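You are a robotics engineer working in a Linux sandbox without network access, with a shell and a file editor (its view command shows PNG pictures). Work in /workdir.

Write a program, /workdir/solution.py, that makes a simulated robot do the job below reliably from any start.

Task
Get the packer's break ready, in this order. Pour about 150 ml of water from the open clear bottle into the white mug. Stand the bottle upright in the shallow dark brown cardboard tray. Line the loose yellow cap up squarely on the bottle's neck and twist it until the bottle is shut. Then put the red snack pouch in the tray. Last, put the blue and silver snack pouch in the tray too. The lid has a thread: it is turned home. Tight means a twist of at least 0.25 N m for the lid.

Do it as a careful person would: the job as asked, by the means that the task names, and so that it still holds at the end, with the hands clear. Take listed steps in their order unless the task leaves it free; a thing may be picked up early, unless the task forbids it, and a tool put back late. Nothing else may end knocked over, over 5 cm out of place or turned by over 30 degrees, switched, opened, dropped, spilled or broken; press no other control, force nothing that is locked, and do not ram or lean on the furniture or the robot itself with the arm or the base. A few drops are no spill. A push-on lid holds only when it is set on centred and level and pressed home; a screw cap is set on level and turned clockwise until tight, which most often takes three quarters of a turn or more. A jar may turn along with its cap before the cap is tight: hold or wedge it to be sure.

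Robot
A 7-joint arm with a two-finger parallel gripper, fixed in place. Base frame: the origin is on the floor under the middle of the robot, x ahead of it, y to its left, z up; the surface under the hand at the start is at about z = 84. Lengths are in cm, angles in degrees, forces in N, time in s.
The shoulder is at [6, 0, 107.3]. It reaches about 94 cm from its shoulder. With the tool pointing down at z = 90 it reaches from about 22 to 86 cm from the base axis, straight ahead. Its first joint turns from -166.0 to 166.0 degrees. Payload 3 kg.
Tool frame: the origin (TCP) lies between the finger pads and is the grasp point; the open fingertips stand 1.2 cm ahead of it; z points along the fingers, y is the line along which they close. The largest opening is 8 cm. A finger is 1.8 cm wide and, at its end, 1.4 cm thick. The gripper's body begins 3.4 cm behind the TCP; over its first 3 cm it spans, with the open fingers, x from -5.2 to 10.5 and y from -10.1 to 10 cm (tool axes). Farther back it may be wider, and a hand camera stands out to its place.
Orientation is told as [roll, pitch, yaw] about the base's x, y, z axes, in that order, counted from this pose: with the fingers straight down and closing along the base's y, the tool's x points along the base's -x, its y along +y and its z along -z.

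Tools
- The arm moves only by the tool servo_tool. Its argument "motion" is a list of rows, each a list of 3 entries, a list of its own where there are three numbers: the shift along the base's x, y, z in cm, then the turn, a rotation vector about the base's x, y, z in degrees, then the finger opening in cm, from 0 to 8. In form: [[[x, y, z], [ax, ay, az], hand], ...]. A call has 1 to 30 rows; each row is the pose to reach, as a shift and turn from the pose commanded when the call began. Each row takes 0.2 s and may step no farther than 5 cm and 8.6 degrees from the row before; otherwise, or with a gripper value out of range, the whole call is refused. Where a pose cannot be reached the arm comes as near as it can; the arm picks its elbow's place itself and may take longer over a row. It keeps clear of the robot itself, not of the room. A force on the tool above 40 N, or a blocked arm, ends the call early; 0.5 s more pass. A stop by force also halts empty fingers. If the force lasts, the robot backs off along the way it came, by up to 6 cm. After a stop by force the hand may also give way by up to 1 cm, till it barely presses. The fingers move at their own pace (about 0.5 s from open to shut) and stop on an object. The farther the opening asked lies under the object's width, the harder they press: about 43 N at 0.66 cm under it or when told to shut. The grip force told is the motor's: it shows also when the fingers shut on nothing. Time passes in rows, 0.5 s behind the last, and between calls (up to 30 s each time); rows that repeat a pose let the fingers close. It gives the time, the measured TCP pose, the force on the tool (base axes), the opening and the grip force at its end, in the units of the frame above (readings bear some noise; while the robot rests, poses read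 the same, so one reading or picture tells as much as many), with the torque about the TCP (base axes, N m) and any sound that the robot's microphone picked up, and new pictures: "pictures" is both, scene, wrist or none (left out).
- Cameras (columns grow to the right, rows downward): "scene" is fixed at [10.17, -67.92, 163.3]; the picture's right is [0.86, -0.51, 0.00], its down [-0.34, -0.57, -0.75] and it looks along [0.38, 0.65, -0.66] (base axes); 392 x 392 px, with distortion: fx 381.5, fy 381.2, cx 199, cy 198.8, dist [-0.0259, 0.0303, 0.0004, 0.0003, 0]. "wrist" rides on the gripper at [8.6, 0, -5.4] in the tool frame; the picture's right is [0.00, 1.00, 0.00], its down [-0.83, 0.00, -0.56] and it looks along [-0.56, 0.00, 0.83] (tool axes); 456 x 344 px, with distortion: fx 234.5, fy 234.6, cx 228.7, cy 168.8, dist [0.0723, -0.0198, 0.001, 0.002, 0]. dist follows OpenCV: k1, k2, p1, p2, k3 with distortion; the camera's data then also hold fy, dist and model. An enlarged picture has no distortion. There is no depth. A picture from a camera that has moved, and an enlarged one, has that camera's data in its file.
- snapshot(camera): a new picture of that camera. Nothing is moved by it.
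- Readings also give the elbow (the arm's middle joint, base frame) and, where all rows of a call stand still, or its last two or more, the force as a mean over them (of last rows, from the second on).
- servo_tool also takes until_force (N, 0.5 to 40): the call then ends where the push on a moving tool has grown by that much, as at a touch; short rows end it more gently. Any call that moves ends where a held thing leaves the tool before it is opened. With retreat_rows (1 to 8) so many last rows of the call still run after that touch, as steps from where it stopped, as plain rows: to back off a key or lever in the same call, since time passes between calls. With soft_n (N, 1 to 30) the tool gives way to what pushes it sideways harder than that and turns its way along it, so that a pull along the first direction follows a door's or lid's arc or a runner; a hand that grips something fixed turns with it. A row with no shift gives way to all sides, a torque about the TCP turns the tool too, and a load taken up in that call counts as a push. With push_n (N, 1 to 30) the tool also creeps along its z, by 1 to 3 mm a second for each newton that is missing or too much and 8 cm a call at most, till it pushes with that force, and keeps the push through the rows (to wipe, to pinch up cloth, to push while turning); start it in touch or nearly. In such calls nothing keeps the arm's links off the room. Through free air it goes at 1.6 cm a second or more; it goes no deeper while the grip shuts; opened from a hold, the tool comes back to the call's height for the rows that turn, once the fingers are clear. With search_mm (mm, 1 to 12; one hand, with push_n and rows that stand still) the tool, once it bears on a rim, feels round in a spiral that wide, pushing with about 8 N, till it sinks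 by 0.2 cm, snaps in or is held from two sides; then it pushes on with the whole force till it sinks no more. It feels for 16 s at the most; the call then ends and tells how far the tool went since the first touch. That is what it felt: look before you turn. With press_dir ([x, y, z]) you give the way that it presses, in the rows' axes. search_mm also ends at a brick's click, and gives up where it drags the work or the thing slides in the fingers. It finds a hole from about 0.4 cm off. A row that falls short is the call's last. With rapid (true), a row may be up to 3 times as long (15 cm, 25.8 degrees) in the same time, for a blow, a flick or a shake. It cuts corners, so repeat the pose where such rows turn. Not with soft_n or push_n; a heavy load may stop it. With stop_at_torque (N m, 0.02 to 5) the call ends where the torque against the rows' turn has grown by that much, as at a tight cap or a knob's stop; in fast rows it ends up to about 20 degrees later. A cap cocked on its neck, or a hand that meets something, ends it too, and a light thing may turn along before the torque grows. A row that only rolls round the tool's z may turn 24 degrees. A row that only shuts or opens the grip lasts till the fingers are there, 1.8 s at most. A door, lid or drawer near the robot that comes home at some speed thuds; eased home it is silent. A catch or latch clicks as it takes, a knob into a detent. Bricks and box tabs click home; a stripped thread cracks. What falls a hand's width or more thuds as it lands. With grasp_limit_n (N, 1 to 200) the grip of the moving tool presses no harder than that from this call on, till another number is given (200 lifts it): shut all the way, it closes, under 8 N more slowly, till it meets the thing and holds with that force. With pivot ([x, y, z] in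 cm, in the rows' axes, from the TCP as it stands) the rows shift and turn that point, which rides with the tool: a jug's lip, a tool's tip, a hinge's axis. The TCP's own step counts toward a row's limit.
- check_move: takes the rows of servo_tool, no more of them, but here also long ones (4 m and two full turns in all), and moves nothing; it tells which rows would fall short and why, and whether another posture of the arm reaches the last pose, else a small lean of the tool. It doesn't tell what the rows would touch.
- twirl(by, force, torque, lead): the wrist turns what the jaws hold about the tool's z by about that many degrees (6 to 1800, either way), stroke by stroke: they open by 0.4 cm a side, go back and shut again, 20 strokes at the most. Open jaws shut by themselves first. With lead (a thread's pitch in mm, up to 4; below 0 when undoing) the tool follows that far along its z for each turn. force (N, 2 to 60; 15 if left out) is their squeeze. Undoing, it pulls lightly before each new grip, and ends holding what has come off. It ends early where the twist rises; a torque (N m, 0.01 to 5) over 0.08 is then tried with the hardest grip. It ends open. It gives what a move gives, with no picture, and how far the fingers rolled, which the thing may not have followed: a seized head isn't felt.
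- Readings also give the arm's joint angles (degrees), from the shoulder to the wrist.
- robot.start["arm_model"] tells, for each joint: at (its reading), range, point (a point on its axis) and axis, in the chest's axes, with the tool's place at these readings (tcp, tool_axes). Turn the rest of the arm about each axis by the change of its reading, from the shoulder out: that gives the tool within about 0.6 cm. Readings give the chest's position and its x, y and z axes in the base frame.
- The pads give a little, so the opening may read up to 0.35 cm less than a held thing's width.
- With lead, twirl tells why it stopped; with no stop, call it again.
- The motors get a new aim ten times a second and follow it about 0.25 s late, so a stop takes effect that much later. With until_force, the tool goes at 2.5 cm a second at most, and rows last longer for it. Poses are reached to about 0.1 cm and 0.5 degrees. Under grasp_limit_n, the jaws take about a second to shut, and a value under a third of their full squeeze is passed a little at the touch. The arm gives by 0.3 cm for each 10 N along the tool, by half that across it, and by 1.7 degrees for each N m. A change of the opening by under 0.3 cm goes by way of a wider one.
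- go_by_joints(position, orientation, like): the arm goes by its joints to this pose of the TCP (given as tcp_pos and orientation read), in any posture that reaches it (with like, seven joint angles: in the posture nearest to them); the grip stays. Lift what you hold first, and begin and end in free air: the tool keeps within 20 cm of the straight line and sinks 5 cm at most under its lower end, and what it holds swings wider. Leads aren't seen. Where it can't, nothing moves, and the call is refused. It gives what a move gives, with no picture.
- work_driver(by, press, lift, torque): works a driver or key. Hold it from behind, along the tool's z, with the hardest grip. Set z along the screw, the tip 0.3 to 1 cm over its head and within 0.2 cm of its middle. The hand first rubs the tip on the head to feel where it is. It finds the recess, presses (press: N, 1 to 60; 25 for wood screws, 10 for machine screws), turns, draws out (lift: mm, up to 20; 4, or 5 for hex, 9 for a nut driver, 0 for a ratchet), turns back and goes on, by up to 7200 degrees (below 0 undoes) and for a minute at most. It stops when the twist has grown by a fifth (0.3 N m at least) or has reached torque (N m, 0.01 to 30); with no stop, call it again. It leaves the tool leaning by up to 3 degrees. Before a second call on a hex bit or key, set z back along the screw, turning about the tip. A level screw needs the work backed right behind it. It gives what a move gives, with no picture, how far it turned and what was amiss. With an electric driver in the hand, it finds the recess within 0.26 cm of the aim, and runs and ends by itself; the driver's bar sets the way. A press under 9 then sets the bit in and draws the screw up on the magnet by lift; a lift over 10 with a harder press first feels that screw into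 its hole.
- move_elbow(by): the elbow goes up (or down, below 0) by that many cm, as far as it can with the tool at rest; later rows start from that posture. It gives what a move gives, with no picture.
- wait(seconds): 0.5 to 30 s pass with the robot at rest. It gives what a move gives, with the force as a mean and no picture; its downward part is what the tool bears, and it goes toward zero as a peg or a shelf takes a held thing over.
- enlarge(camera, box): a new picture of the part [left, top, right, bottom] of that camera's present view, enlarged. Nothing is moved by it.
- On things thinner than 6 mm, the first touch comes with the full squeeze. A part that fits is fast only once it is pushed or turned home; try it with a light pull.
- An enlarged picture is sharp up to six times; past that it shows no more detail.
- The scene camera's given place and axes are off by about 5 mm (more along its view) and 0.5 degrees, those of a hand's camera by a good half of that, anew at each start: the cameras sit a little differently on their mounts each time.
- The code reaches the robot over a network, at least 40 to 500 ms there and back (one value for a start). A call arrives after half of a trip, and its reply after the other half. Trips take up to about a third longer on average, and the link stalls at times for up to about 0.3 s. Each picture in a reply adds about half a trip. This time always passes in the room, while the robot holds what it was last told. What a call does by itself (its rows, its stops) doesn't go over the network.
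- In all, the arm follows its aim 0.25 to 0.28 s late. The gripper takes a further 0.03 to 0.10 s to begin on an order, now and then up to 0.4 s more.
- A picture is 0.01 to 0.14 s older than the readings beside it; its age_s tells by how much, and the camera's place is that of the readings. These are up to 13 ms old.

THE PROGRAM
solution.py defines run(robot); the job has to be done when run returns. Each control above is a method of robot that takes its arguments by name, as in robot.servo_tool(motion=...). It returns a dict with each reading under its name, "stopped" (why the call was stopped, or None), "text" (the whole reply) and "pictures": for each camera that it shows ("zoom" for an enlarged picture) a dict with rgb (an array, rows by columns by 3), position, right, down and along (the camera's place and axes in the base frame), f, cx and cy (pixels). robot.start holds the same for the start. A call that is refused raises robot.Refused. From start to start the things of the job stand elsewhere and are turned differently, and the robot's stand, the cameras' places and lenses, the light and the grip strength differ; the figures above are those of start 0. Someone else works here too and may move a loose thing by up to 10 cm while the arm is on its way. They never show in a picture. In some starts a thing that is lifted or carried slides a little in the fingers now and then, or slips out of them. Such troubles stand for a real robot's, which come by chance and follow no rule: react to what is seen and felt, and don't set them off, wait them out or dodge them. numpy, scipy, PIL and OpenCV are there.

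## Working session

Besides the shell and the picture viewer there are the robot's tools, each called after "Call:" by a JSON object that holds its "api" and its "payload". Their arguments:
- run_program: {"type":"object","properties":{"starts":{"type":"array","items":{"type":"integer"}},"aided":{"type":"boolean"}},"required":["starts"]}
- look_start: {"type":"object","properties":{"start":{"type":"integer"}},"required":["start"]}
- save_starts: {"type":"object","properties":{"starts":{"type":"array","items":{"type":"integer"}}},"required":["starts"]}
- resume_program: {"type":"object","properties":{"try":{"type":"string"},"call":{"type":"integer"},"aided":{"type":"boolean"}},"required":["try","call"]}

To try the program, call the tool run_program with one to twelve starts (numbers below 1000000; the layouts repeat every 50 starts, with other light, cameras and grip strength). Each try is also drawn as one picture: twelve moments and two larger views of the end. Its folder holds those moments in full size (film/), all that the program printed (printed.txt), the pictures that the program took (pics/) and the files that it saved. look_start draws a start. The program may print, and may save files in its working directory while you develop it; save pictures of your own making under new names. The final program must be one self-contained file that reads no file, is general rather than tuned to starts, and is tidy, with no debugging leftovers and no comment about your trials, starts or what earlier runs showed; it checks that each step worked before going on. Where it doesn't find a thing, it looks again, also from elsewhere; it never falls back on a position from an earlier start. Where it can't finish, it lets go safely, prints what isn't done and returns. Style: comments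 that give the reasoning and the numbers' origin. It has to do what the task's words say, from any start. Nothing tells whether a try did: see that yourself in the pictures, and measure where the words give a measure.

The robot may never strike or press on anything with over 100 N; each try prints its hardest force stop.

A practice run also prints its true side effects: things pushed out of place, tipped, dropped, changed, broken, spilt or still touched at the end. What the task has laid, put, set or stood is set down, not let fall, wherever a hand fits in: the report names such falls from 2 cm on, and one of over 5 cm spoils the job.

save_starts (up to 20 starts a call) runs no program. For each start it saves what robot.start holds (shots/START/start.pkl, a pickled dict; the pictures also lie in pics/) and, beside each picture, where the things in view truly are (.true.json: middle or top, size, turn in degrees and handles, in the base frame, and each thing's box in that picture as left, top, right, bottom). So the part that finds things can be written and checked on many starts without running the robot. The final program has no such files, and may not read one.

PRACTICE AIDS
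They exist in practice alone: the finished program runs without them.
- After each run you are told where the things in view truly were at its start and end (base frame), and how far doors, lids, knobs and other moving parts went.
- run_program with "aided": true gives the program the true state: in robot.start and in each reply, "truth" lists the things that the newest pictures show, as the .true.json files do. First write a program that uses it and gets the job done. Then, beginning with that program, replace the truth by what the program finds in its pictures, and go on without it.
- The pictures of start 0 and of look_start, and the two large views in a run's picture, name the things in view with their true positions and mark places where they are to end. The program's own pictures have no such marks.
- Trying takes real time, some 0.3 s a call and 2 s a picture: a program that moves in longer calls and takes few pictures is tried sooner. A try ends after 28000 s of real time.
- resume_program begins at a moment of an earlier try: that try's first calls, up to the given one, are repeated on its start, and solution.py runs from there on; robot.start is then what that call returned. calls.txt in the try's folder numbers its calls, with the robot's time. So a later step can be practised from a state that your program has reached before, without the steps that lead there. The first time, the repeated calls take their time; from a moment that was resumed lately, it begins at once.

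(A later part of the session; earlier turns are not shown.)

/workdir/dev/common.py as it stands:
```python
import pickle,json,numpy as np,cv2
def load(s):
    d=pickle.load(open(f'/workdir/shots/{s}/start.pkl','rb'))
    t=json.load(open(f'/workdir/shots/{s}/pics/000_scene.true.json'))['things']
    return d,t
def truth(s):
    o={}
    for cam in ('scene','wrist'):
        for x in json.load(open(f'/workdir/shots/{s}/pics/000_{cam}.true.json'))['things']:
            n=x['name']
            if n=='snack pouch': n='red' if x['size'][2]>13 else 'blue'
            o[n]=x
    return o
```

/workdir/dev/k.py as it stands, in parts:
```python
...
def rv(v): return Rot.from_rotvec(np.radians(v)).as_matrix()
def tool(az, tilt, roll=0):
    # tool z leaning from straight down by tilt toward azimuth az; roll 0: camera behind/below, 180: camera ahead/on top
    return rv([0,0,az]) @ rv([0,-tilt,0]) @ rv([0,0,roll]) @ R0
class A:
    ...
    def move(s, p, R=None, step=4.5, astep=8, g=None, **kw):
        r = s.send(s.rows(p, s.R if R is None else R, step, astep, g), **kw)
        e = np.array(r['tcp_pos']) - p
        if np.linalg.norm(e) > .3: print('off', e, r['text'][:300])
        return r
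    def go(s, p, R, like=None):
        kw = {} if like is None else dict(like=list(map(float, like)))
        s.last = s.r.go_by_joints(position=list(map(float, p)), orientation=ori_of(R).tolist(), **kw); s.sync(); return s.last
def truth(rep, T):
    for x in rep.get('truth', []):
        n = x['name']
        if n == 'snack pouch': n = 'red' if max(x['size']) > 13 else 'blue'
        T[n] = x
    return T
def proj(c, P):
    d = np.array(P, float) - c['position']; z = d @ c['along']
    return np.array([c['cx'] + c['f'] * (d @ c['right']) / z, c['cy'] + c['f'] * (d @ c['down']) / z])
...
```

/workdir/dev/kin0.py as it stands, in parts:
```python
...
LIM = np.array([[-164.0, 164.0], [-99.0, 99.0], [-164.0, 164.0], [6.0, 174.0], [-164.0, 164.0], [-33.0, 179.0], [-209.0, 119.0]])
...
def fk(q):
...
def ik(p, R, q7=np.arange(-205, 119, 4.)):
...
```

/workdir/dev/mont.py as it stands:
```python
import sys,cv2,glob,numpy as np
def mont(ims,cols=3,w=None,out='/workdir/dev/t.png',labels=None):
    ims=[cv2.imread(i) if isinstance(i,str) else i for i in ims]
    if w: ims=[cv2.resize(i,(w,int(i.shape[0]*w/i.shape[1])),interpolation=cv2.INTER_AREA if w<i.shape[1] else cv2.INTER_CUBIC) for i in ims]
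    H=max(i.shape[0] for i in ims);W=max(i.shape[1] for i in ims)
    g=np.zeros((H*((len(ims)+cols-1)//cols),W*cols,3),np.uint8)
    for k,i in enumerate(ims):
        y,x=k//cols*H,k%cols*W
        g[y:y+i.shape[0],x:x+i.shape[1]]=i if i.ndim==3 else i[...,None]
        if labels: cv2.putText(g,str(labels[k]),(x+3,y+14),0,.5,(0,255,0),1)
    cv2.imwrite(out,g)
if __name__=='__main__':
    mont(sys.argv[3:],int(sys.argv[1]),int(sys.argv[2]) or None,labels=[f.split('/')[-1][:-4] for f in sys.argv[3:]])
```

View /workdir/dev/t.png

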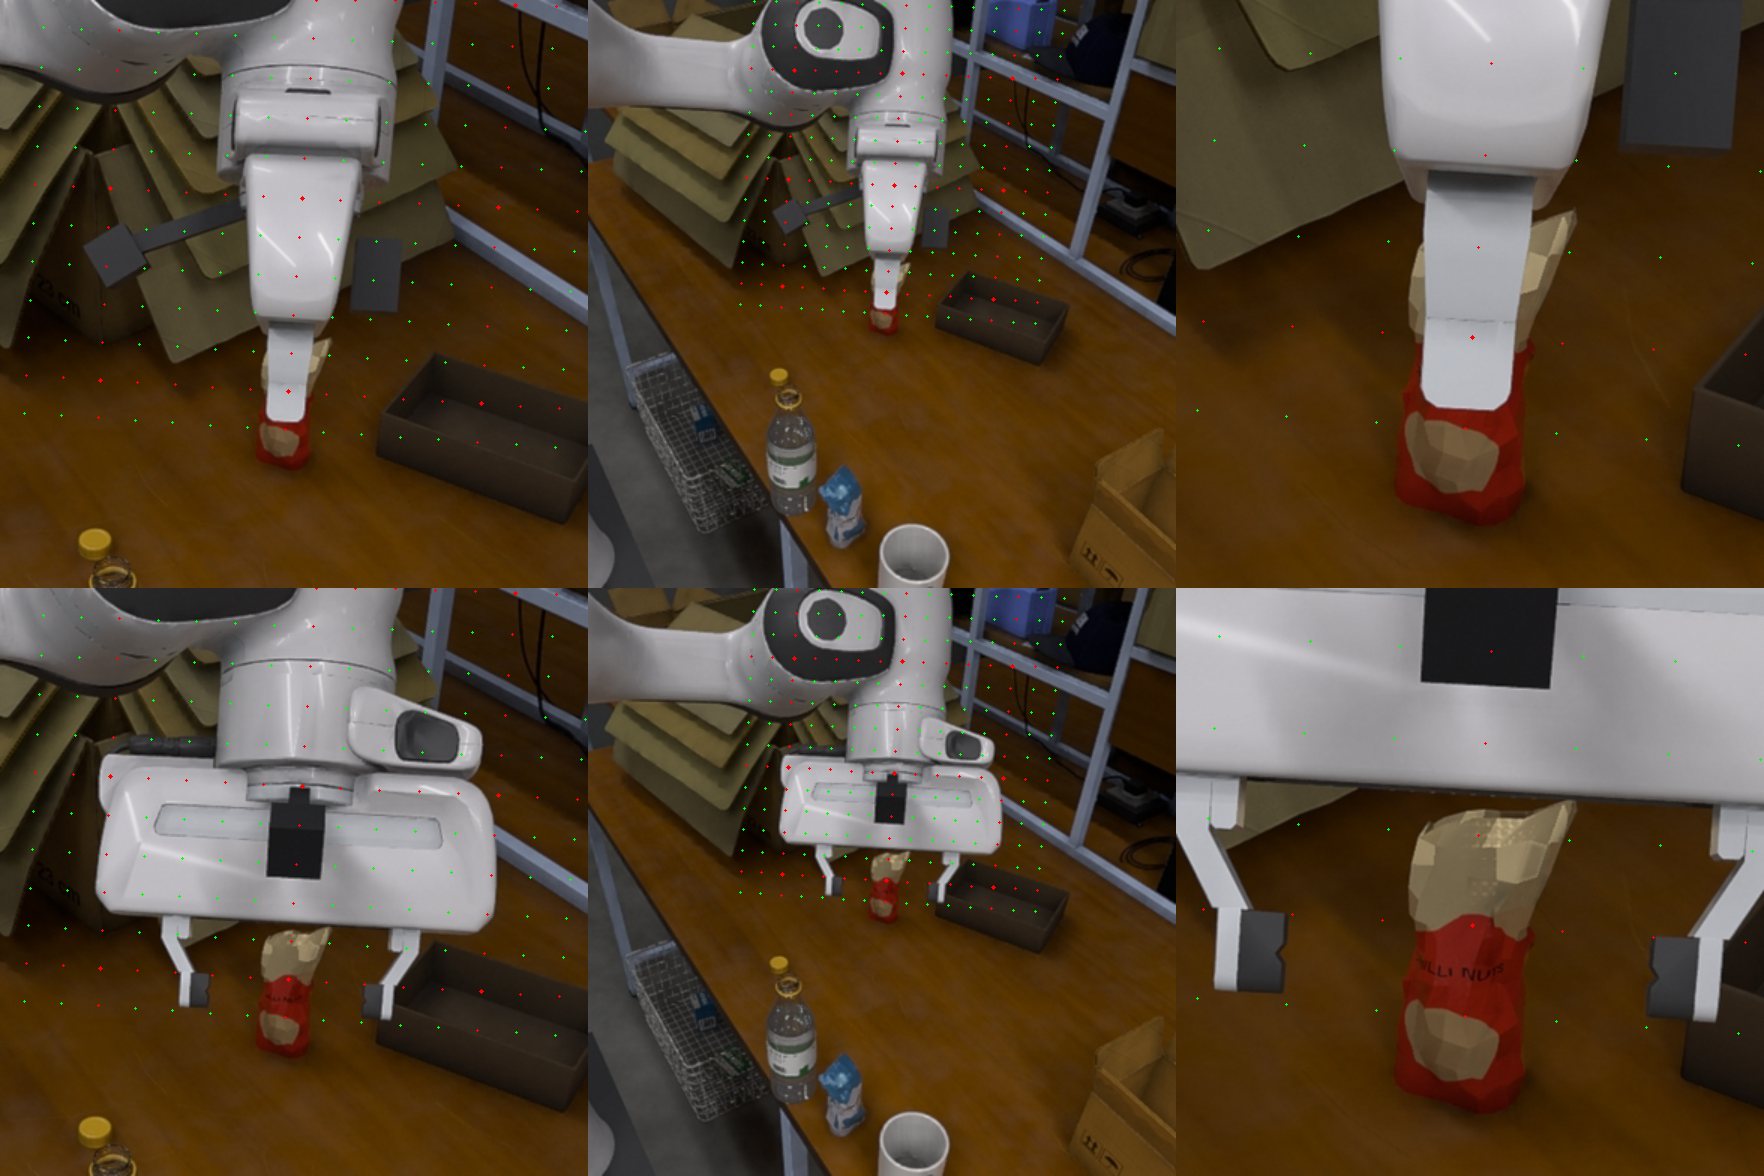

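```bash
cd /workdir
cat dev/k.py > solution.py; cat >> solution.py <<'E'
def pick(p,R,ref=None):
    Q=ik(np.array(p,float),R); P,_,E,W=fk(Q)
    m=np.minimum(Q-LIM[:,0],LIM[:,1]-Q).min(1)
    c=-np.minimum(m,35)-0.5*np.minimum(W[:,2],p[2]+4)+np.abs(Q[:,2])*.15+np.abs(Q[:,0]-45)*.05
    return Q[np.argmin(c)]
def run(robot):
    np.set_printoptions(precision=2,suppress=True,linewidth=150)
    a = A(robot); T = truth(robot.start, {})
    b = np.array(T['water bottle']['centre']); m = np.array(T['mug']['centre']); y=np.radians(T['mug']['yaw'])
    m[:2] -= 1.9*np.array([np.cos(y),np.sin(y)])
    az=-5; R = tool(az,90,180); d=R[:,2]; H=12.5
    g = np.array([b[0],b[1],84+H])-0.2*d
    p0 = g-9*d+[0,0,20]; q=pick(p0,R); print(q)
    r=a.go(p0,R,q); print(r['text'])
    r=a.move(g-9*d+[0,0,4],R,pictures='wrist'); print(r['joint angles'])
    robot.enlarge(camera='wrist',box=[0,0,456,344])
    r=a.move(g-9*d,R); print(r['joint angles'])
    r=a.move(g,R,step=1.5,pictures='both'); print(r['joint angles'],r['contact_force'])
    r=a.move(g,R,g=0,pictures='wrist'); print(r['text'])
    r=a.move(g+[0,0,12],R,step=2,pictures='both'); print(r['joint angles'])
    r=robot.wait(seconds=30); w0=r['mean force'][2]; print(r['text'], truth(r,T)['water bottle'])
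    # roll pour
    az=20; R=tool(az,90,180); ax=R[:,2]; out=np.cross(ax,[0,0,1])
    lip_t = R.T@(np.array([0,0,21.3-H])+0.2*ax+1.1*out)
    def pose(t,h):
        Rt=rv(ax*t)@R; L=np.array([m[0],m[1],93.5+h])-1.5*out
        return L-Rt@lip_t,Rt
    r=a.move(*pose(0,24)); print(r['joint angles'])
    for t,h in ((20,20),(40,10),(50,7.5)):
        r=a.move(*pose(t,h),step=2,astep=4); print(r['joint angles'])
    cam = robot.start['pictures']['scene']; c=proj(cam,m+[0,0,9]-5*out)
    for t in range(54,92,3):
        r=a.move(*pose(t,np.interp(t,[50,65,85],[7.5,5.5,3.5])),astep=1)
        robot.enlarge(camera='scene',box=[int(c[0]-60),int(c[1]-60),int(c[0]+60),int(c[1]+60)])
        ws=[robot.wait(seconds=s) for s in (3,10,10)]
        print(t,[round((w['mean force'][2]-w0)*102) for w in ws], ws[-1]['torque'], truth(ws[-1],T)['water bottle'], T['mug'], ws[0].get('sound'))
        if (ws[-1]['mean force'][2]-w0)*102>190: break
    for t,h in ((50,7.5),(40,10),(20,20),(0,24)):
        r=a.move(*pose(t,h),step=2,astep=4)
    r=robot.wait(seconds=30); print((r['mean force'][2]-w0)*102)
E
```

```text
(no output)
```

Call:
{"api": "run_program", "payload": {"starts": [10], "aided": true}}

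```text
start 10: the program ran to its end; ended at 427 s after 82 calls; force stops 1, the hardest at 56 N; side effects: water is still touched; picture: runs/006_start10/film.png
truly, at the start (base frame, cm): water bottle middle [40.1, 40.1, 94.6], turned 167.0 degrees; mug middle [57.4, 26.1, 88.7], turned 27.0 degrees; card tray inside top [62.2, 50.0, 84.4], turned 76.0 degrees; snack pouch middle [51.0, 62.6, 91.1], turned 42.0 degrees; card tray middle [62.2, 50.0, 86.7], turned 76.0 degrees; snack pouch middle [64.9, 5.9, 89.5], turned -127.0 degrees; small carton front flap middle [75.1, 13.6, 99.5], turned to 104.0 degrees (shut 0.0, open 110.0); small carton left flap middle [73.4, 24.9, 99.0], turned to 108.0 degrees (shut 0.0, open 110.0)
truly, at the end (base frame, cm): water bottle middle [54.7, 27.7, 106.8], turned -170.0 degrees; mug middle [57.6, 26.2, 88.7], turned 28.0 degrees; card tray inside top [62.2, 50.0, 84.4], turned 76.0 degrees; snack pouch middle [51.0, 62.6, 91.1], turned 42.0 degrees; card tray middle [62.2, 50.0, 86.7], turned 76.0 degrees; snack pouch middle [64.9, 5.9, 89.5], turned -127.0 degrees; small carton left flap middle [73.4, 24.9, 99.0], turned to 108.0 degrees (shut 0.0, open 110.0); small carton front flap middle [75.1, 13.6, 99.5], turned to 104.0 degrees (shut 0.0, open 110.0); small carton back flap middle [84.6, 23.1, 99.5], turned to 102.0 degrees (shut 0.0, open 110.0); small carton middle [79.9, 18.4, 90.2], turned -45.0 degrees; small carton right flap middle [86.1, 12.2, 99.1], turned to 98.0 degrees (shut 0.0, open 110.0)
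truly, parts that move: small carton front flap turns from 0 (shut) to 110 (open) degrees: 104 at the start, 104 to 104 on the way, 104 at the end; small carton left flap turns from 0 (shut) to 110 (open) degrees: 108 at the start, 108 to 108 on the way, 108 at the end; small carton back flap turns from 0 (shut) to 110 (open) degrees: 102 at the start, 102 to 102 on the way, 102 at the end; small carton right flap turns from 0 (shut) to 110 (open) degrees: 98 at the start, 98 to 98 on the way, 98 at the end
2, 88.7], 'size': [11.6, 7.8, 9.5], 'yaw': 27.0, 'tilt': 0, 'foot_top_z': [84.0, 93.5], 'handles': [[62.3, 28.6, 89.5]]} None
72 [-1, -8, -9] [-0.2, -0.04, 0.0] {'name': 'water bottle', 'centre': [51.5, 36.6, 96.1], 'size': [6.4, 6.4, 21.3], 'yaw': -163.0, 'tilt': 72, 'foot_top_z': [89.3, 102.9]} {'name': 'mug', 'centre': [57.6, 26.2, 88.7], 'size': [11.6, 7.8, 9.5], 'yaw': 27.0, 'tilt': 0, 'foot_top_z': [84.0, 93.5], 'handles': [[62.3, 28.6, 89.5]]} None
75 [9, -7, -1] [-0.17, -0.03, -0.02] {'name': 'water bottle', 'centre': [51.4, 36.8, 96.4], 'size': [6.4, 6.4, 21.3], 'yaw': -162.0, 'tilt': 75, 'foot_top_z': [90.1, 102.7]} {'name': 'mug', 'centre': [57.6, 26.2, 88.7], 'size': [11.6, 7.8, 9.5], 'yaw': 27.0, 'tilt': 0, 'foot_top_z': [84.0, 93.5], 'handles': [[62.3, 28.6, 89.5]]} None
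78 [-5, 5, -2] [-0.16, -0.08, 0.01] {'name': 'water bottle', 'centre': [51.4, 36.8, 96.7], 'size': [6.4, 6.4, 21.3], 'yaw': -162.0, 'tilt': 78, 'foot_top_z': [90.9, 102.5]} {'name': 'mug', 'centre': [57.6, 26.2, 88.7], 'size': [11.6, 7.8, 9.5], 'yaw': 27.0, 'tilt': 0, 'foot_top_z': [84.0, 93.5], 'handles': [[62.3, 28.6, 89.5]]} None
81 [40, 41, 61] [-0.19, -0.05, 0.01] {'name': 'water bottle', 'centre': [51.4, 36.8, 96.9], 'size': [6.4, 6.4, 21.3], 'yaw': -161.0, 'tilt': 81, 'foot_top_z': [91.6, 102.2]} {'name': 'mug', 'centre': [57.6, 26.2, 88.7], 'size': [11.6, 7.8, 9.5], 'yaw': 27.0, 'tilt': 0, 'foot_top_z': [84.0, 93.5], 'handles': [[62.3, 28.6, 89.5]]} None
84 [83, 114, 116] [-0.13, -0.06, 0.0] {'name': 'water bottle', 'centre': [51.4, 36.9, 97.1], 'size': [6.4, 6.4, 21.3], 'yaw': -161.0, 'tilt': 84, 'foot_top_z': [92.3, 101.9]} {'name': 'mug', 'centre': [57.6, 26.2, 88.7], 'size': [11.6, 7.8, 9.5], 'yaw': 27.0, 'tilt': 0, 'foot_top_z': [84.0, 93.5], 'handles': [[62.3, 28.6, 89.5]]} None
87 [163, 177, 178] [-0.12, -0.01, 0.02] {'name': 'water bottle', 'centre': [51.4, 36.9, 97.6], 'size': [6.4, 6.4, 21.3], 'yaw': -160.0, 'tilt': 87, 'foot_top_z': [93.4, 101.9]} {'name': 'mug', 'centre': [57.6, 26.2, 88.7], 'size': [11.6, 7.8, 9.5], 'yaw': 27.0, 'tilt': 0, 'foot_top_z': [84.0, 93.5], 'handles': [[62.3, 28.6, 89.5]]} None
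90 [210, 232, 256] [-0.04, -0.09, 0.0] {'name': 'water bottle', 'centre': [51.5, 36.8, 98.2], 'size': [6.4, 6.4, 21.3], 'yaw': -160.0, 'tilt': 90, 'foot_top_z': [94.5, 101.9]} {'name': 'mug', 'centre': [57.6, 26.2, 88.7], 'size': [11.6, 7.8, 9.5], 'yaw': 27.0, 'tilt': 0, 'foot_top_z': [84.0, 93.5], 'handles': [[62.3, 28.6, 89.5]]} None
245.81999999999996
```

```bash
cd /workdir; grep -v -e chest -e elbow runs/006_start10/printed.txt | cut -c1-230 | head -75; python3 dev/mont.py 4 400 $(ls runs/006_start10/pics/*_wrist.png | tail -4) $(ls runs/006_start10/pics/*zoom.png | sed -n '1p;2p;6p;10,14p')
```

```text
[ 15.87 -29.04  60.72 142.41 -76.9   65.57 -53.  ]
solution.py:96: UserWarning: Gimbal lock detected. Setting third angle to zero since it is not possible to uniquely determine all angles.
  r=a.go(p0,R,q); print(r['text'])
clock: 2.7
tcp_pos: [30.92, 40.91, 116.46]
orientation: [156.7, 89.9, -28.3]
contact_force: [0.9, 0.5, 1.0]
torque: [0.0, 0.0, 0.06]
gripper_width: 8.0
grasp_force: 0.1
joint angles: [16.5, -28.4, 60.3, 142.4, -77.4, 66.2, -52.8]
[-24.5, -24.2, 106.6, 143.2, -79.4, 69.4, -31.0]
[-31.5, -32.3, 114.4, 141.8, -75.9, 64.5, -27.0]
[-43.7, -37.4, 112.4, 138.5, -86.0, 54.5, -22.9] [0.6, 0.5, 0.8]
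clock: 8.8
tcp_pos: [40.01, 40.13, 96.61]
orientation: [-122.0, 89.8, 53.1]
contact_force: [-0.8, -0.3, -0.2]
mean force: [0.08, 0.23, 0.35]
torque: [-0.03, -0.03, -0.02]
gripper_width: 6.1
grasp_force: 20.1
joint angles: [-43.6, -37.4, 112.3, 138.6, -86.0, 54.5, -22.9]
joints allow a turn about the tool's z of: [140.0, -180.0]
[-16.9, -21.8, 83.2, 140.8, -90.8, 61.2, -37.9]
clock: 41.6
tcp_pos: [39.91, 40.12, 108.57]
orientation: [-42.3, 89.8, 132.8]
contact_force: [-0.1, 0.3, -3.6]
mean force: [0.03, -0.04, -4.1]
torque: [-0.02, 0.01, -0.01]
gripper_width: 6.1
grasp_force: 19.8
joint angles: [-16.9, -21.8, 83.2, 140.8, -90.8, 61.2, -37.9]
[-19.8, -14.9, 52.5, 145.4, -163.6, 44.9, 0.2]
[-16.5, -7.1, 53.4, 145.8, -159.1, 51.6, 12.5]
STOP stopped in row 5: the force on the tool passed its limit at 56 N (the readings are from after the stop); the commanded pose is now the measured one
off [ 0.4  -0.29  1.91] clock: 46.8
tcp_pos: [53.18, 32.4, 99.38]
orientation: [-86.9, 57.6, 111.8]
contact_force: [-0.4, 0.4, -2.6]
torque: [-0.13, 0.02, -0.02]
gripper_width: 6.11
grasp_force: 19.2
joint angles: [-16.7, 9.5, 56.1, 145.8, -157.8, 64.0, 14.4]
joints allow a turn about the tool's
[-16.7, 9.5, 56.1, 145.8, -157.8, 64.0, 14.4]
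[-15.1, 19.4, 55.3, 146.2, -161.3, 73.6, 27.4]
54 [-1, -9, -7] [-0.15, -0.04, 0.02] {'name': 'water bottle', 'centre': [51.8, 35.5, 95.1], 'size': [6.4, 6.4, 21.3], 'yaw': -165.0, 'tilt': 54, 'foot_top_z': [85.9, 104.3]} {'name': 'mug', 'centre': [57.6, 26.2, 88.7], 'size': [1
57 [-7, 1, 4] [-0.14, -0.07, -0.06] {'name': 'water bottle', 'centre': [51.8, 35.8, 95.2], 'size': [6.4, 6.4, 21.3], 'yaw': -164.0, 'tilt': 57, 'foot_top_z': [86.3, 104.1]} {'name': 'mug', 'centre': [57.6, 26.2, 88.7], 'size': [11
60 [4, -6, -2] [-0.15, -0.04, -0.03] {'name': 'water bottle', 'centre': [51.7, 36.0, 95.4], 'size': [6.4, 6.4, 21.3], 'yaw': -164.0, 'tilt': 60, 'foot_top_z': [86.9, 103.9]} {'name': 'mug', 'centre': [57.6, 26.2, 88.7], 'size': [1
63 [-6, -2, -7] [-0.13, -0.04, 0.0] {'name': 'water bottle', 'centre': [51.6, 36.2, 95.4], 'size': [6.4, 6.4, 21.3], 'yaw': -164.0, 'tilt': 63, 'foot_top_z': [87.3, 103.6]} {'name': 'mug', 'centre': [57.6, 26.2, 88.7], 'size': [11
66 [-5, -6, 0] [-0.19, -0.05, 0.0] {'name': 'water bottle', 'centre': [51.6, 36.3, 95.6], 'size': [6.4, 6.4, 21.3], 'yaw': -163.0, 'tilt': 66, 'foot_top_z': [87.9, 103.3]} {'name': 'mug', 'centre': [57.6, 26.2, 88.7], 'size': [11.
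69 [2, -3, -7] [-0.2, -0.06, 0.05] {'name': 'water bottle', 'centre': [51.5, 36.5, 95.9], 'size': [6.4, 6.4, 21.3], 'yaw': -163.0, 'tilt': 69, 'foot_top_z': [88.6, 103.1]} {'name': 'mug', 'centre': [57.6, 26.2, 88.7], 'size': [11.
72 [-1, -8, -9] [-0.2, -0.04, 0.0] {'name': 'water bottle', 'centre': [51.5, 36.6, 96.1], 'size': [6.4, 6.4, 21.3], 'yaw': -163.0, 'tilt': 72, 'foot_top_z': [89.3, 102.9]} {'name': 'mug', 'centre': [57.6, 26.2, 88.7], 'size': [11.
75 [9, -7, -1] [-0.17, -0.03, -0.02] {'name': 'water bottle', 'centre': [51.4, 36.8, 96.4], 'size': [6.4, 6.4, 21.3], 'yaw': -162.0, 'tilt': 75, 'foot_top_z': [90.1, 102.7]} {'name': 'mug', 'centre': [57.6, 26.2, 88.7], 'size': [1
78 [-5, 5, -2] [-0.16, -0.08, 0.01] {'name': 'water bottle', 'centre': [51.4, 36.8, 96.7], 'size': [6.4, 6.4, 21.3], 'yaw': -162.0, 'tilt': 78, 'foot_top_z': [90.9, 102.5]} {'name': 'mug', 'centre': [57.6, 26.2, 88.7], 'size': [11
81 [40, 41, 61] [-0.19, -0.05, 0.01] {'name': 'water bottle', 'centre': [51.4, 36.8, 96.9], 'size': [6.4, 6.4, 21.3], 'yaw': -161.0, 'tilt': 81, 'foot_top_z': [91.6, 102.2]} {'name': 'mug', 'centre': [57.6, 26.2, 88.7], 'size': [1
84 [83, 114, 116] [-0.13, -0.06, 0.0] {'name': 'water bottle', 'centre': [51.4, 36.9, 97.1], 'size': [6.4, 6.4, 21.3], 'yaw': -161.0, 'tilt': 84, 'foot_top_z': [92.3, 101.9]} {'name': 'mug', 'centre': [57.6, 26.2, 88.7], 'size': [
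87 [163, 177, 178] [-0.12, -0.01, 0.02] {'name': 'water bottle', 'centre': [51.4, 36.9, 97.6], 'size': [6.4, 6.4, 21.3], 'yaw': -160.0, 'tilt': 87, 'foot_top_z': [93.4, 101.9]} {'name': 'mug', 'centre': [57.6, 26.2, 88.7], 'size':
90 [210, 232, 256] [-0.04, -0.09, 0.0] {'name': 'water bottle', 'centre': [51.5, 36.8, 98.2], 'size': [6.4, 6.4, 21.3], 'yaw': -160.0, 'tilt': 90, 'foot_top_z': [94.5, 101.9]} {'name': 'mug', 'centre': [57.6, 26.2, 88.7], 'size': 
245.81999999999996
```

View /workdir/dev/t.png

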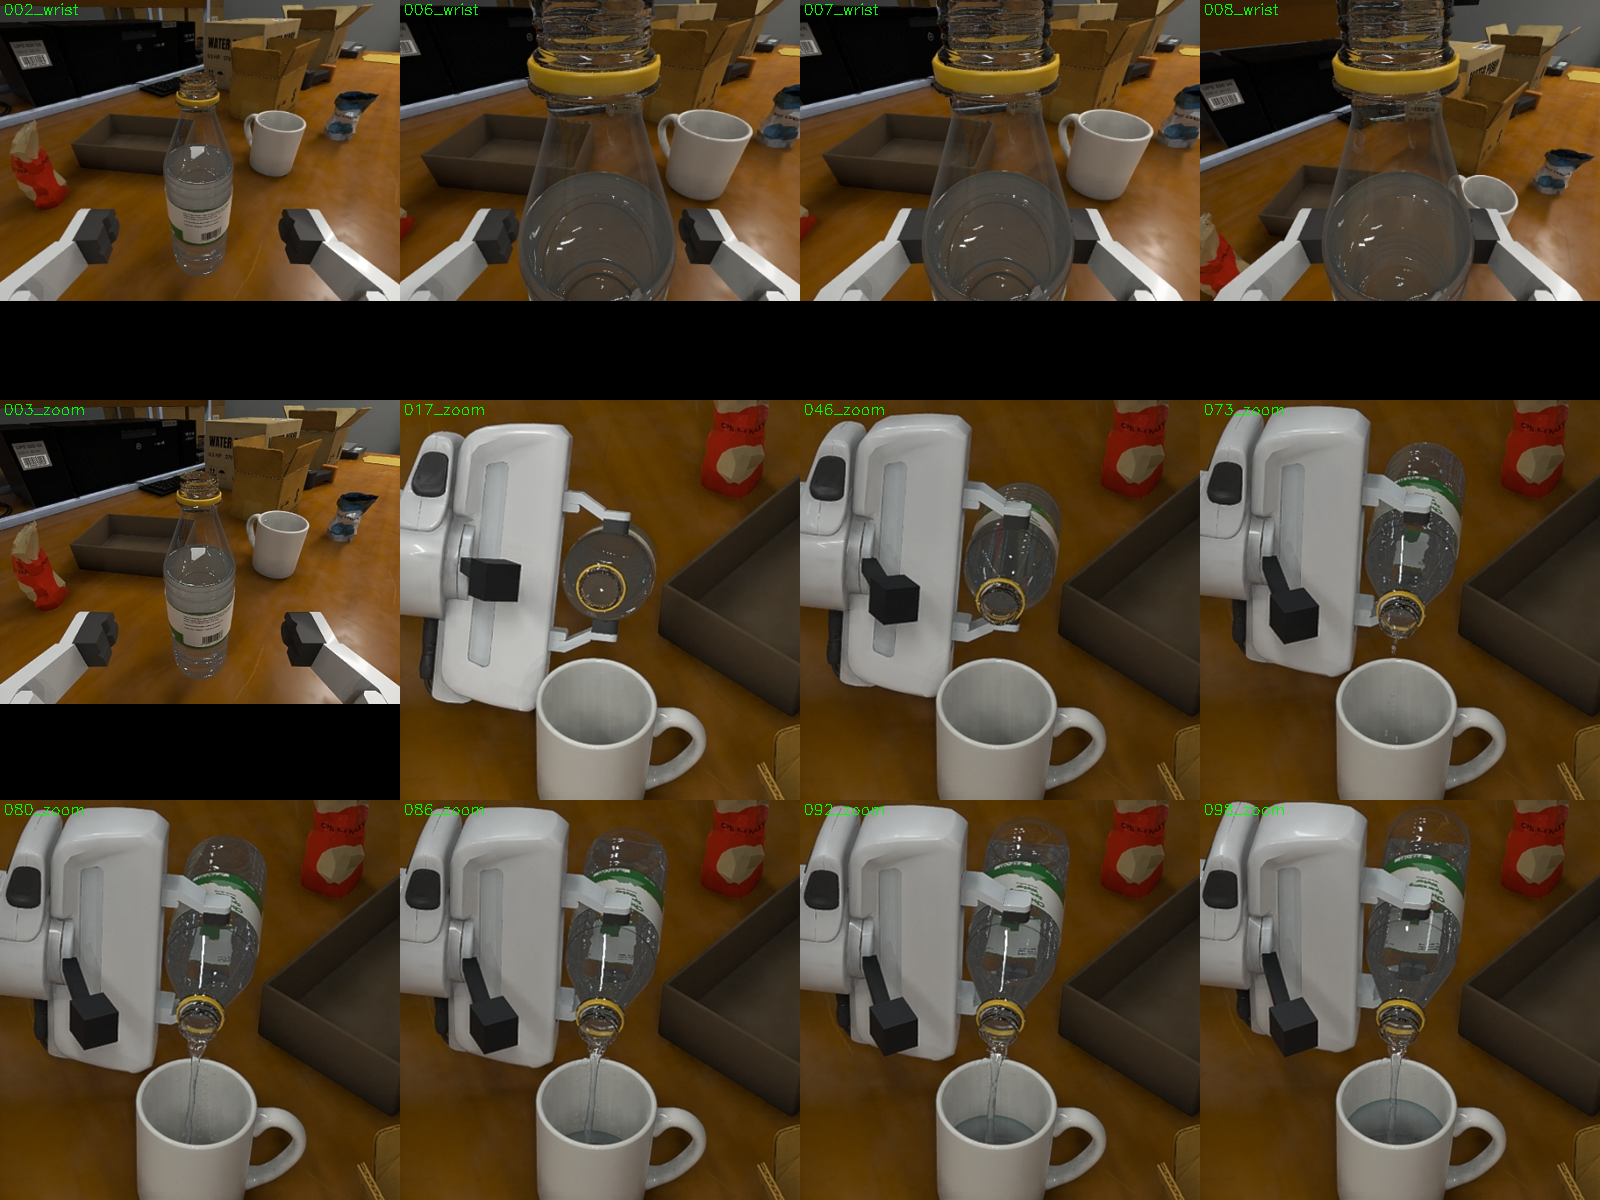

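```bash
cd /workdir; ls -l --time-style=full-iso runs/006_start10 runs/005_start0 runs/004_start0 solution.py| cut -c30-; head -20 runs/006_start10/calls.txt | cut -c1-200; ls runs/006_start10/pics | tr '\n' ' ' | cut -c1-600
```

```text
 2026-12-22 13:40:41.646820533 +0000 solution.py



03 1970-01-01 00:00:00.000000000 +0000 calls.txt
96 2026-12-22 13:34:58.718835933 +0000 film
71 1970-01-01 00:00:00.000000000 +0000 film.png
96 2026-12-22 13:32:22.032778843 +0000 pics
73 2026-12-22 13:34:37.566836883 +0000 printed.txt
73 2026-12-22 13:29:51.145053675 +0000 solution.py



08 1970-01-01 00:00:00.000000000 +0000 calls.txt
96 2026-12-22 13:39:56.510822560 +0000 film
79 1970-01-01 00:00:00.000000000 +0000 film.png
96 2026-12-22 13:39:40.120172542 +0000 pics
41 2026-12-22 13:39:37.154823429 +0000 printed.txt
29 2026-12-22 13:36:28.378281789 +0000 solution.py



482 1970-01-01 00:00:00.000000000 +0000 calls.txt
096 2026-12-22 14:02:15.870762411 +0000 film
890 1970-01-01 00:00:00.000000000 +0000 film.png
096 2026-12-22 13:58:08.807503965 +0000 pics
876 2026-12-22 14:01:23.102764780 +0000 printed.txt
792 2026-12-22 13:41:07.478417404 +0000 solution.py
1 2.7 s go_by_joints
2 4.2 s servo_tool
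3 4.4 s enlarge
4 5.2 s servo_tool
5 7.2 s servo_tool
6 8.8 s servo_tool
7 10.9 s servo_tool
8 41.6 s wait
9 43.4 s servo_tool
10 45.0 s servo_tool
11 46.8 s servo_tool
12 48.4 s servo_tool
13 49.8 s servo_tool
14 49.9 s enlarge
15 53.5 s wait
16 64.1 s wait
17 74.7 s wait
18 75.9 s servo_tool
19 76.0 s enlarge
20 79.6 s wait
000_scene.json 000_scene.png 000_wrist.json 000_wrist.png 002_wrist.json 002_wrist.png 003_zoom.json 003_zoom.png 006_scene.json 006_scene.png 006_wrist.json 006_wrist.png 007_wrist.json 007_wrist.png 008_scene.json 008_scene.png 008_wrist.json 008_wrist.png 017_zoom.json 017_zoom.png 025_zoom.json 025_zoom.png 032_zoom.json 032_zoom.png 039_zoom.json 039_zoom.png 046_zoom.json 046_zoom.png 053_zoom.json 053_zoom.png 060_zoom.json 060_zoom.png 067_zoom.json 067_zoom.png 073_zoom.json 073_zoom.png 080_zoom.json 080_zoom.png 086_zoom.json 086_zoom.png 092_zoom.json 092_zoom.png 098_zoom.json 098
```

View /workdir/runs/006_start10/film.png

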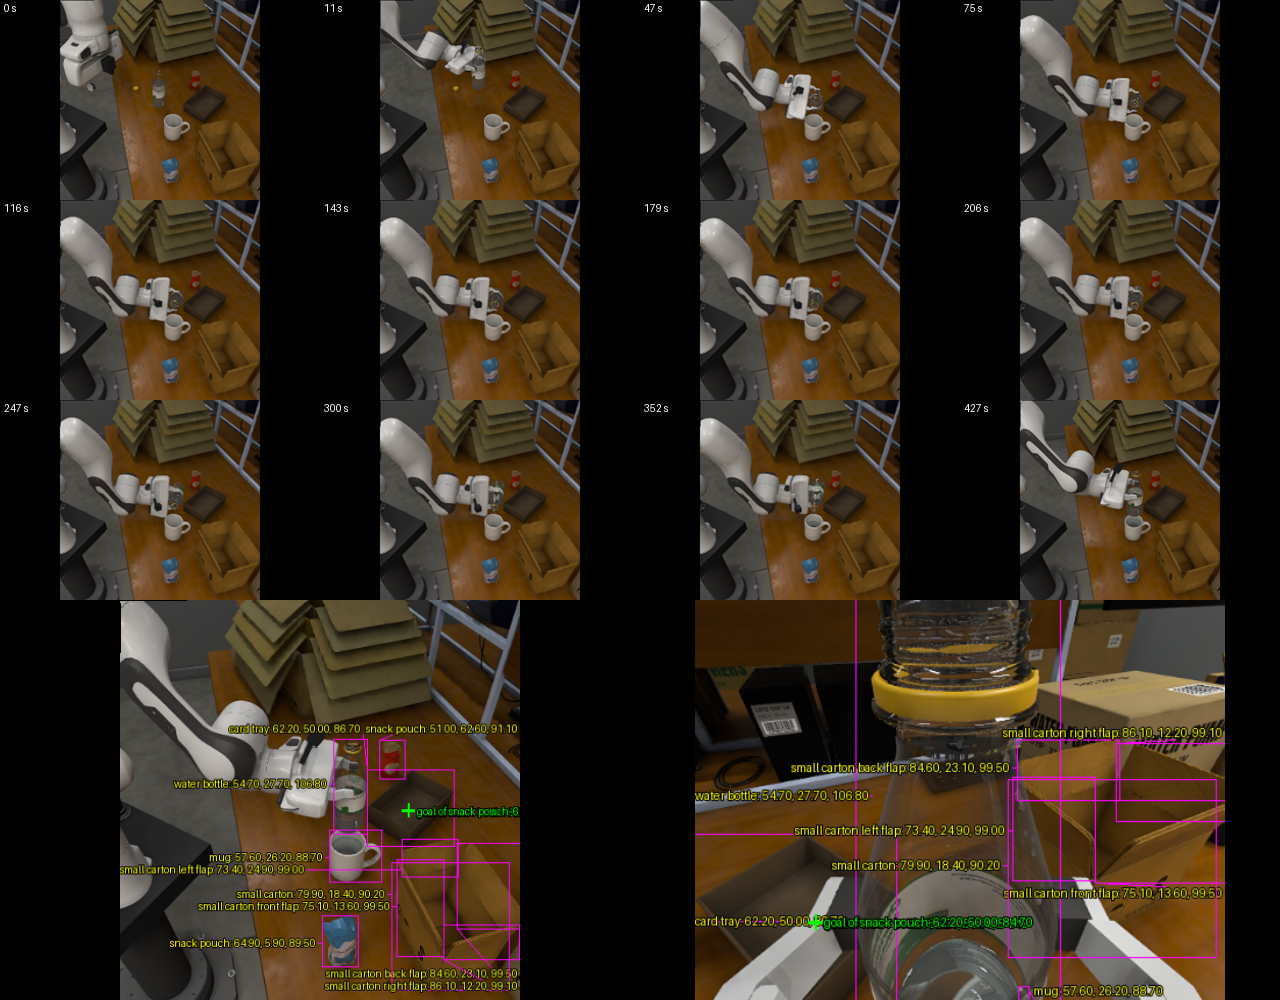

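```bash
cd /workdir; for r in 004_start0 006_start10; do stat -c '%z %n' runs/$r/solution.py runs/$r/pics/*.png runs/$r/printed.txt runs/$r/film.png | cut -c12-19,36- | sed 's#runs/[^/]*/##' | tr '\n' ';'; echo; done; grep enlarge runs/006_start10/calls.txt | tr '\n' ';'; cat runs/004_start0/calls.txt | tr '\n' ';'
```

```text
13:29:51 solution.py;13:29:51 pics/000_scene.png;13:29:51 pics/000_wrist.png;13:29:53 pics/001_zoom.png;13:29:55 pics/002_zoom.png;13:29:56 pics/003_zoom.png;13:29:57 pics/004_zoom.png;13:29:59 pics/005_zoom.png;13:30:00 pics/006_zoom.png;13:32:20 pics/029_wrist.png;13:32:20 pics/030_zoom.png;13:32:22 pics/031_zoom.png;13:34:37 printed.txt;13:34:58 film.png;
13:41:07 solution.py;13:41:08 pics/000_scene.png;13:41:08 pics/000_wrist.png;13:41:13 pics/002_wrist.png;13:41:14 pics/003_zoom.png;13:41:19 pics/006_scene.png;13:41:19 pics/006_wrist.png;13:41:23 pics/007_wrist.png;13:41:27 pics/008_scene.png;13:41:27 pics/008_wrist.png;13:42:41 pics/017_zoom.png;13:43:21 pics/025_zoom.png;13:44:03 pics/032_zoom.png;13:44:51 pics/039_zoom.png;13:45:25 pics/046_zoom.png;13:46:00 pics/053_zoom.png;13:46:42 pics/060_zoom.png;13:47:25 pics/067_zoom.png;13:48:23 pics/073_zoom.png;13:51:28 pics/080_zoom.png;13:54:18 pics/086_zoom.png;13:56:24 pics/092_zoom.png;13:58:08 pics/098_zoom.png;14:01:23 printed.txt;14:02:15 film.png;
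3 4.4 s enlarge;14 49.9 s enlarge;19 76.0 s enlarge;24 102.1 s enlarge;29 128.4 s enlarge;34 154.5 s enlarge;39 180.9 s enlarge;44 207.0 s enlarge;49 233.1 s enlarge;54 259.2 s enlarge;59 285.5 s enlarge;64 311.7 s enlarge;69 337.8 s enlarge;74 364.1 s enlarge;1 0.1 s enlarge;2 0.5 s enlarge;3 0.8 s enlarge;4 1.1 s enlarge;5 1.4 s enlarge;6 1.8 s enlarge;7 3.1 s wait;8 4.3 s wait;9 5.5 s wait;10 8.2 s wait;11 10.9 s wait;12 13.7 s wait;13 24.4 s wait;14 35.1 s wait;15 45.8 s wait;16 76.5 s wait;17 107.2 s wait;18 137.9 s wait;19 138.1 s check_move;20 138.3 s check_move;21 140.5 s servo_tool;22 140.8 s enlarge;23 141.1 s enlarge;24 142.1 s servo_tool;25 162.8 s wait;26 164.6 s servo_tool;27 185.3 s wait;28 187.2 s servo_tool;29 207.9 s wait;30 212.7 s servo_tool;31 233.4 s wait;32 236.5 s servo_tool;33 257.2 s wait;34 260.2 s servo_tool;35 280.9 s wait;
```

```bash
cd /workdir
cd dev; cat > t1.py <<'E'
from k import *
np.set_printoptions(precision=1,suppress=True,linewidth=150)
def jac(q):
    P,R,_,_=fk(np.vstack([q,q+np.eye(7)*1e-3]))
    return np.vstack([((P[1:]-P[0])/1e-3).T, (np.degrees(Rot.from_matrix(R[1:]@R[0].T).as_rotvec())/1e-3).T]),P[0],R[0]
def sim(q0,q1,w=np.ones(7),n=40):
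    q=np.array(q0,float); P0,Ra,_,_=fk(q0); P1,Rb,_,_=fk(q1); wv=np.degrees(Rot.from_matrix(Rb@Ra.T).as_rotvec())
    for t in list(np.linspace(0,1,n))+[1,1]:
        J,P,R=jac(q); e=np.r_[P0+(P1-P0)*t-P,np.degrees(Rot.from_matrix(rv(wv*t)@Ra@R.T).as_rotvec())]
        q+=w*(np.linalg.pinv(J*w)@e)
    return q
S=[[[16.5,-28.4,60.3,142.4,-77.4,66.2,-52.8],[-24.5,-24.2,106.6,143.2,-79.4,69.4,-31.0],[-31.5,-32.3,114.4,141.8,-75.9,64.5,-27.0],[-43.7,-37.4,112.4,138.5,-86.0,54.5,-22.9],[-16.9,-21.8,83.2,140.8,-90.8,61.2,-37.9],[-19.8,-14.9,52.5,145.4,-163.6,44.9,0.2],[-16.5, -7.1, 53.4, 145.8, -159.1, 51.6, 12.5],[-16.7, 9.5, 56.1, 145.8, -157.8, 64.0, 14.4],[-15.1, 19.4, 55.3, 146.2, -161.3, 73.6, 27.4]],
[[16.9, -25.1, 3.7, 114.8, 1.6, 90.3, 20.2],[13.5, -15.8, 0.1, 147.3, 0.0, 48.5, 13.7],[13.0, -25.0, 0.5, 125.0, 0.2, 80.0, 13.4],[7.5, -2.0, -7.4, 112.4, -0.5, 39.5, 0.3],[86.8, -40.6, -79.7, 121.8, -145.8, 25.8, 110.0],[82.2, -24.1, -79.1, 118.8, -154.4, 18.4, 42.9],[82.3, -23.7, -79.3, 118.6, -154.8, 17.9, -36.7]],
[[16.9, -25.1, 3.7, 114.8, 1.6, 90.3, 20.2],[-6.7, -18.1, -10.0, 114.1, -36.2, 96.8, 20.6],[4.3, -19.2, -19.1, 114.4, -39.0, 98.2, -67.4]]]
for s in S:
    for a,b in zip(s,s[1:]): print(np.array(b),sim(a,b)-b,fk(b)[2],fk(sim(a,b))[2])
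E
python3 t1.py
```

```text
[-24.5 -24.2 106.6 143.2 -79.4  69.4 -31. ] [-1.2  1.5  1.3 -0.1 -0.8  1.4  0.2] [ -4.5  13.5 135.2] [ -3.7  13.4 135.5]
[-31.5 -32.3 114.4 141.8 -75.9  64.5 -27. ] [-0.3  0.3  0.3 -0.  -0.2  0.3  0.1] [ -6.9  16.7 132.2] [ -6.8  16.7 132.3]
[-43.7 -37.4 112.4 138.5 -86.   54.5 -22.9] [-0.  0.  0. -0. -0.  0.  0.] [ -4.4  20.5 130.5] [ -4.4  20.5 130.5]
[-16.9 -21.8  83.2 140.8 -90.8  61.2 -37.9] [-0.6 -2.   0.2 -0.   1.  -1.8  0. ] [ -2.  11. 137.] [ -2.9  11.4 136.6]
[ -19.8  -14.9   52.5  145.4 -163.6   44.9    0.2] [-1.1 -0.4  1.1 -0.  -0.  -0.1  0.5] [  5.1   7.3 139.1] [  5.    7.5 139.1]
[ -16.5   -7.1   53.4  145.8 -159.1   51.6   12.5] [-0.6 -0.1  0.6 -0.   0.  -0.   0.1] [  8.8   6.1 139.3] [  8.8   6.1 139.3]
[ -16.7    9.5   56.1  145.8 -157.8   64.    14.4] [ 1.7 -0.4 -1.6 -0.   0.1 -0.2  0.4] [ 17.3   3.8 137.7] [ 17.2   4.  137.7]
[ -15.1   19.4   55.3  146.2 -161.3   73.6   27.4] [-0.6  0.3  0.5  0.  -0.1  0.1 -0.3] [ 22.2   2.7 135.5] [ 22.3   2.5 135.5]
[ 13.5 -15.8   0.1 147.3   0.   48.5  13.7] [ 0.7 -0.  -0.7 -0.  -0.3  0.   0.2] [  5.3  -0.1 140. ] [  5.4  -0.3 140. ]
[ 13.  -25.    0.5 125.    0.2  80.   13.4] [ 0.5  0.  -0.4  0.  -0.2 -0.   0.2] [  0.3  -1.3 139.4] [  0.3  -1.4 139.4]
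[  7.5  -2.   -7.4 112.4  -0.5  39.5   0.3] [ 0.5 -0.  -0.5 -0.  -0.   0.   0. ] [ 13.2  -0.1 139.2] [ 13.2  -0.1 139.2]
[  86.8  -40.6  -79.7  121.8 -145.8   25.8  110. ] [ -94.5   44.7   87.6   12.7  146.2  -64.4 -110.6] [ 13.  -19.9 132.3] [ 16.5  -0.3 138.2]
[  82.2  -24.1  -79.1  118.8 -154.4   18.4   42.9] [-10.2  13.4   8.   -2.3 -12.7  -4.4  25. ] [ 12.5 -12.5 136.8] [ 12.4  -5.5 138.8]
[  82.3  -23.7  -79.3  118.6 -154.8   17.9  -36.7] [-19.   16.6  16.5  -2.6 -17.3  -4.8  32.8] [ 12.5 -12.3 136.9] [ 12.5  -3.4 139.1]
[ -6.7 -18.1 -10.  114.1 -36.2  96.8  20.6] [ 1.7 -0.1 -1.4 -0.1 -0.4  0.3  0.3] [  3.8  -1.2 139.9] [  3.7  -1.4 139.8]
[  4.3 -19.2 -19.1 114.4 -39.   98.2 -67.4] [-1.5  0.2  1.2  0.1  0.3 -0.3 -0.3] [  3.2  -2.9 139.7] [  3.2  -2.7 139.7]
```

```bash
cd /workdir
python3 -c "
import pickle;d=pickle.load(open('shots/10/start.pkl','rb'));print(d['tcp_pos'],d['contact_force'])"
cat > dev/x.py <<'E'
import warnings; warnings.simplefilter('ignore')
np.set_printoptions(precision=2,suppress=True,linewidth=150)
def pick(p,R,ref=None):
    Q=ik(np.array(p,float),R); P,_,E,W=fk(Q)
    m=np.minimum(Q-LIM[:,0],LIM[:,1]-Q).min(1)
    c=-np.minimum(m,35)-0.5*np.minimum(W[:,2],p[2]+4)+np.abs(Q[:,2])*.15+np.abs(Q[:,0]-45)*.05
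    return Q[np.argmin(c)]
def zoom(robot,cam,name,P,hw):
    c=proj(cam,P); h,w=cam['rgb'].shape[:2]; hh=hw*h/w
    return robot.enlarge(camera=name,box=[max(0,int(c[0]-hw)),max(0,int(c[1]-hh)),min(w,int(c[0]+hw)),min(h,int(c[1]+hh))])
def show(tag,r,T):
    truth(r,T); b=T['water bottle']; l=T.get('lid',{})
    print(tag,r['clock'],r['tcp_pos'],r['orientation'],'F',r.get('mean force',r['contact_force']),'T',r['torque'],'g',r['gripper_width'],r['grasp_force'],'B',b['centre'],b['yaw'],b['tilt'],'L',l.get('centre'),l.get('yaw'),l.get('tilt'),r['stopped'] or '',
      {k:v for k,v in r.items() if k not in ('stopped','text','clock','tcp_pos','orientation','contact_force','mean force','torque','gripper_width','grasp_force','joint angles','elbow','chest position','chest axes','truth','pictures') and not k.startswith('joints allow')} or '')
E
cat dev/k.py dev/x.py > solution.py; cat >> solution.py <<'E'
def run(robot):
    a = A(robot); T = truth(robot.start, {})
    print(robot.start['tcp_pos'],robot.start['contact_force'],robot.start['pictures']['scene']['position'])
    tau = 0 if robot.start['contact_force']==FORCE else 35
    b = np.array(T['water bottle']['centre'])
    az=-5; R = tool(az,90,180); d=R[:,2]; H=12.5
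    g = np.array([b[0],b[1],84+H])-0.2*d
    p0 = g-9*d+[0,0,20]; r=a.go(p0,R,pick(p0,R)); a.p,a.R=p0,R
    r=a.move(g-9*d,R); r=a.move(g,R,step=1.5); r=a.move(g,R,g=0); show('grip',r,T)
    r=a.move(g+[0,0,8],R,step=2)
    R=tool(0,90,180); d=R[:,2]; s=np.array([62,48,84.4+H])-.2*d
    r=a.go(s+[0,0,8],R,r['joint angles']); a.p,a.R=s+[0,0,8],R; show('over',r,T)
    r=a.move(s+[0,0,1],step=2); r=a.move(s-[0,0,.6],step=.2,until_force=3); show('down',r,T)
    r=a.move(a.p,g=8); r=a.move(a.p-7*d+[0,0,2],step=2); r=a.move(a.p+[0,0,20]); show('free',r,T)
    R=tool(45,tau); p=np.array([28,40,120]); r=a.go(p,R,pick(p,R)); a.p,a.R=p,R
    r=robot.snapshot(camera='wrist'); truth(r,T)
    if 'lid' not in T: r=a.move(p,tool(45,0),pictures='wrist'); truth(r,T)
    l=np.array(T['lid']['centre']); print(l)
    hz=1.4 if tau==0 else 1.6
    g=np.array([l[0],l[1],84+hz])
    r=a.move(g+[0,0,5],R,pictures='wrist'); zoom(robot,r['pictures']['wrist'],'wrist',l,60)
    r=a.move(g+[0,0,.5],R,step=1); r=a.move(g-[0,0,.6],step=.1,until_force=3); show('table',r,T)
    r=a.move(a.p+[0,0,.15]); r=a.move(a.p,g=0); show('cap',r,T); z0=r['tcp_pos'][2]
    r=a.move(a.p+[0,0,28],pictures='wrist'); show('lift',r,T); zoom(robot,r['pictures']['wrist'],'wrist',a.p,70)
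    off=np.array(T['lid']['centre'])-r['tcp_pos']; off[2]=0
    b=np.array(T['water bottle']['centre']); n=np.array([b[0],b[1],105.7+z0-84])-off
    r=a.move(n+[0,0,5],pictures='wrist'); zoom(robot,r['pictures']['wrist'],'wrist',n,70)
    r=a.move(n+[0,0,1],step=1); r=a.move(a.p+n+[0,0,.6]-r['tcp_pos'],pictures='wrist'); zoom(robot,r['pictures']['wrist'],'wrist',n,70); show('hover',r,T)
    zoom(robot,robot.start['pictures']['scene'],'scene',n,35)
    r=a.move(a.p-[0,0,2],step=.1,until_force=4); show('touch',r,T)
    zoom(robot,robot.start['pictures']['scene'],'scene',n,35)
E
F=$(python3 -c "
import pickle;d=pickle.load(open('shots/10/start.pkl','rb'));print(d['contact_force'])"); sed -i "s/FORCE/$F/" solution.py
```

```text
[38.46, 7.6, 121.43] [0.7, 0.6, -0.8]
```

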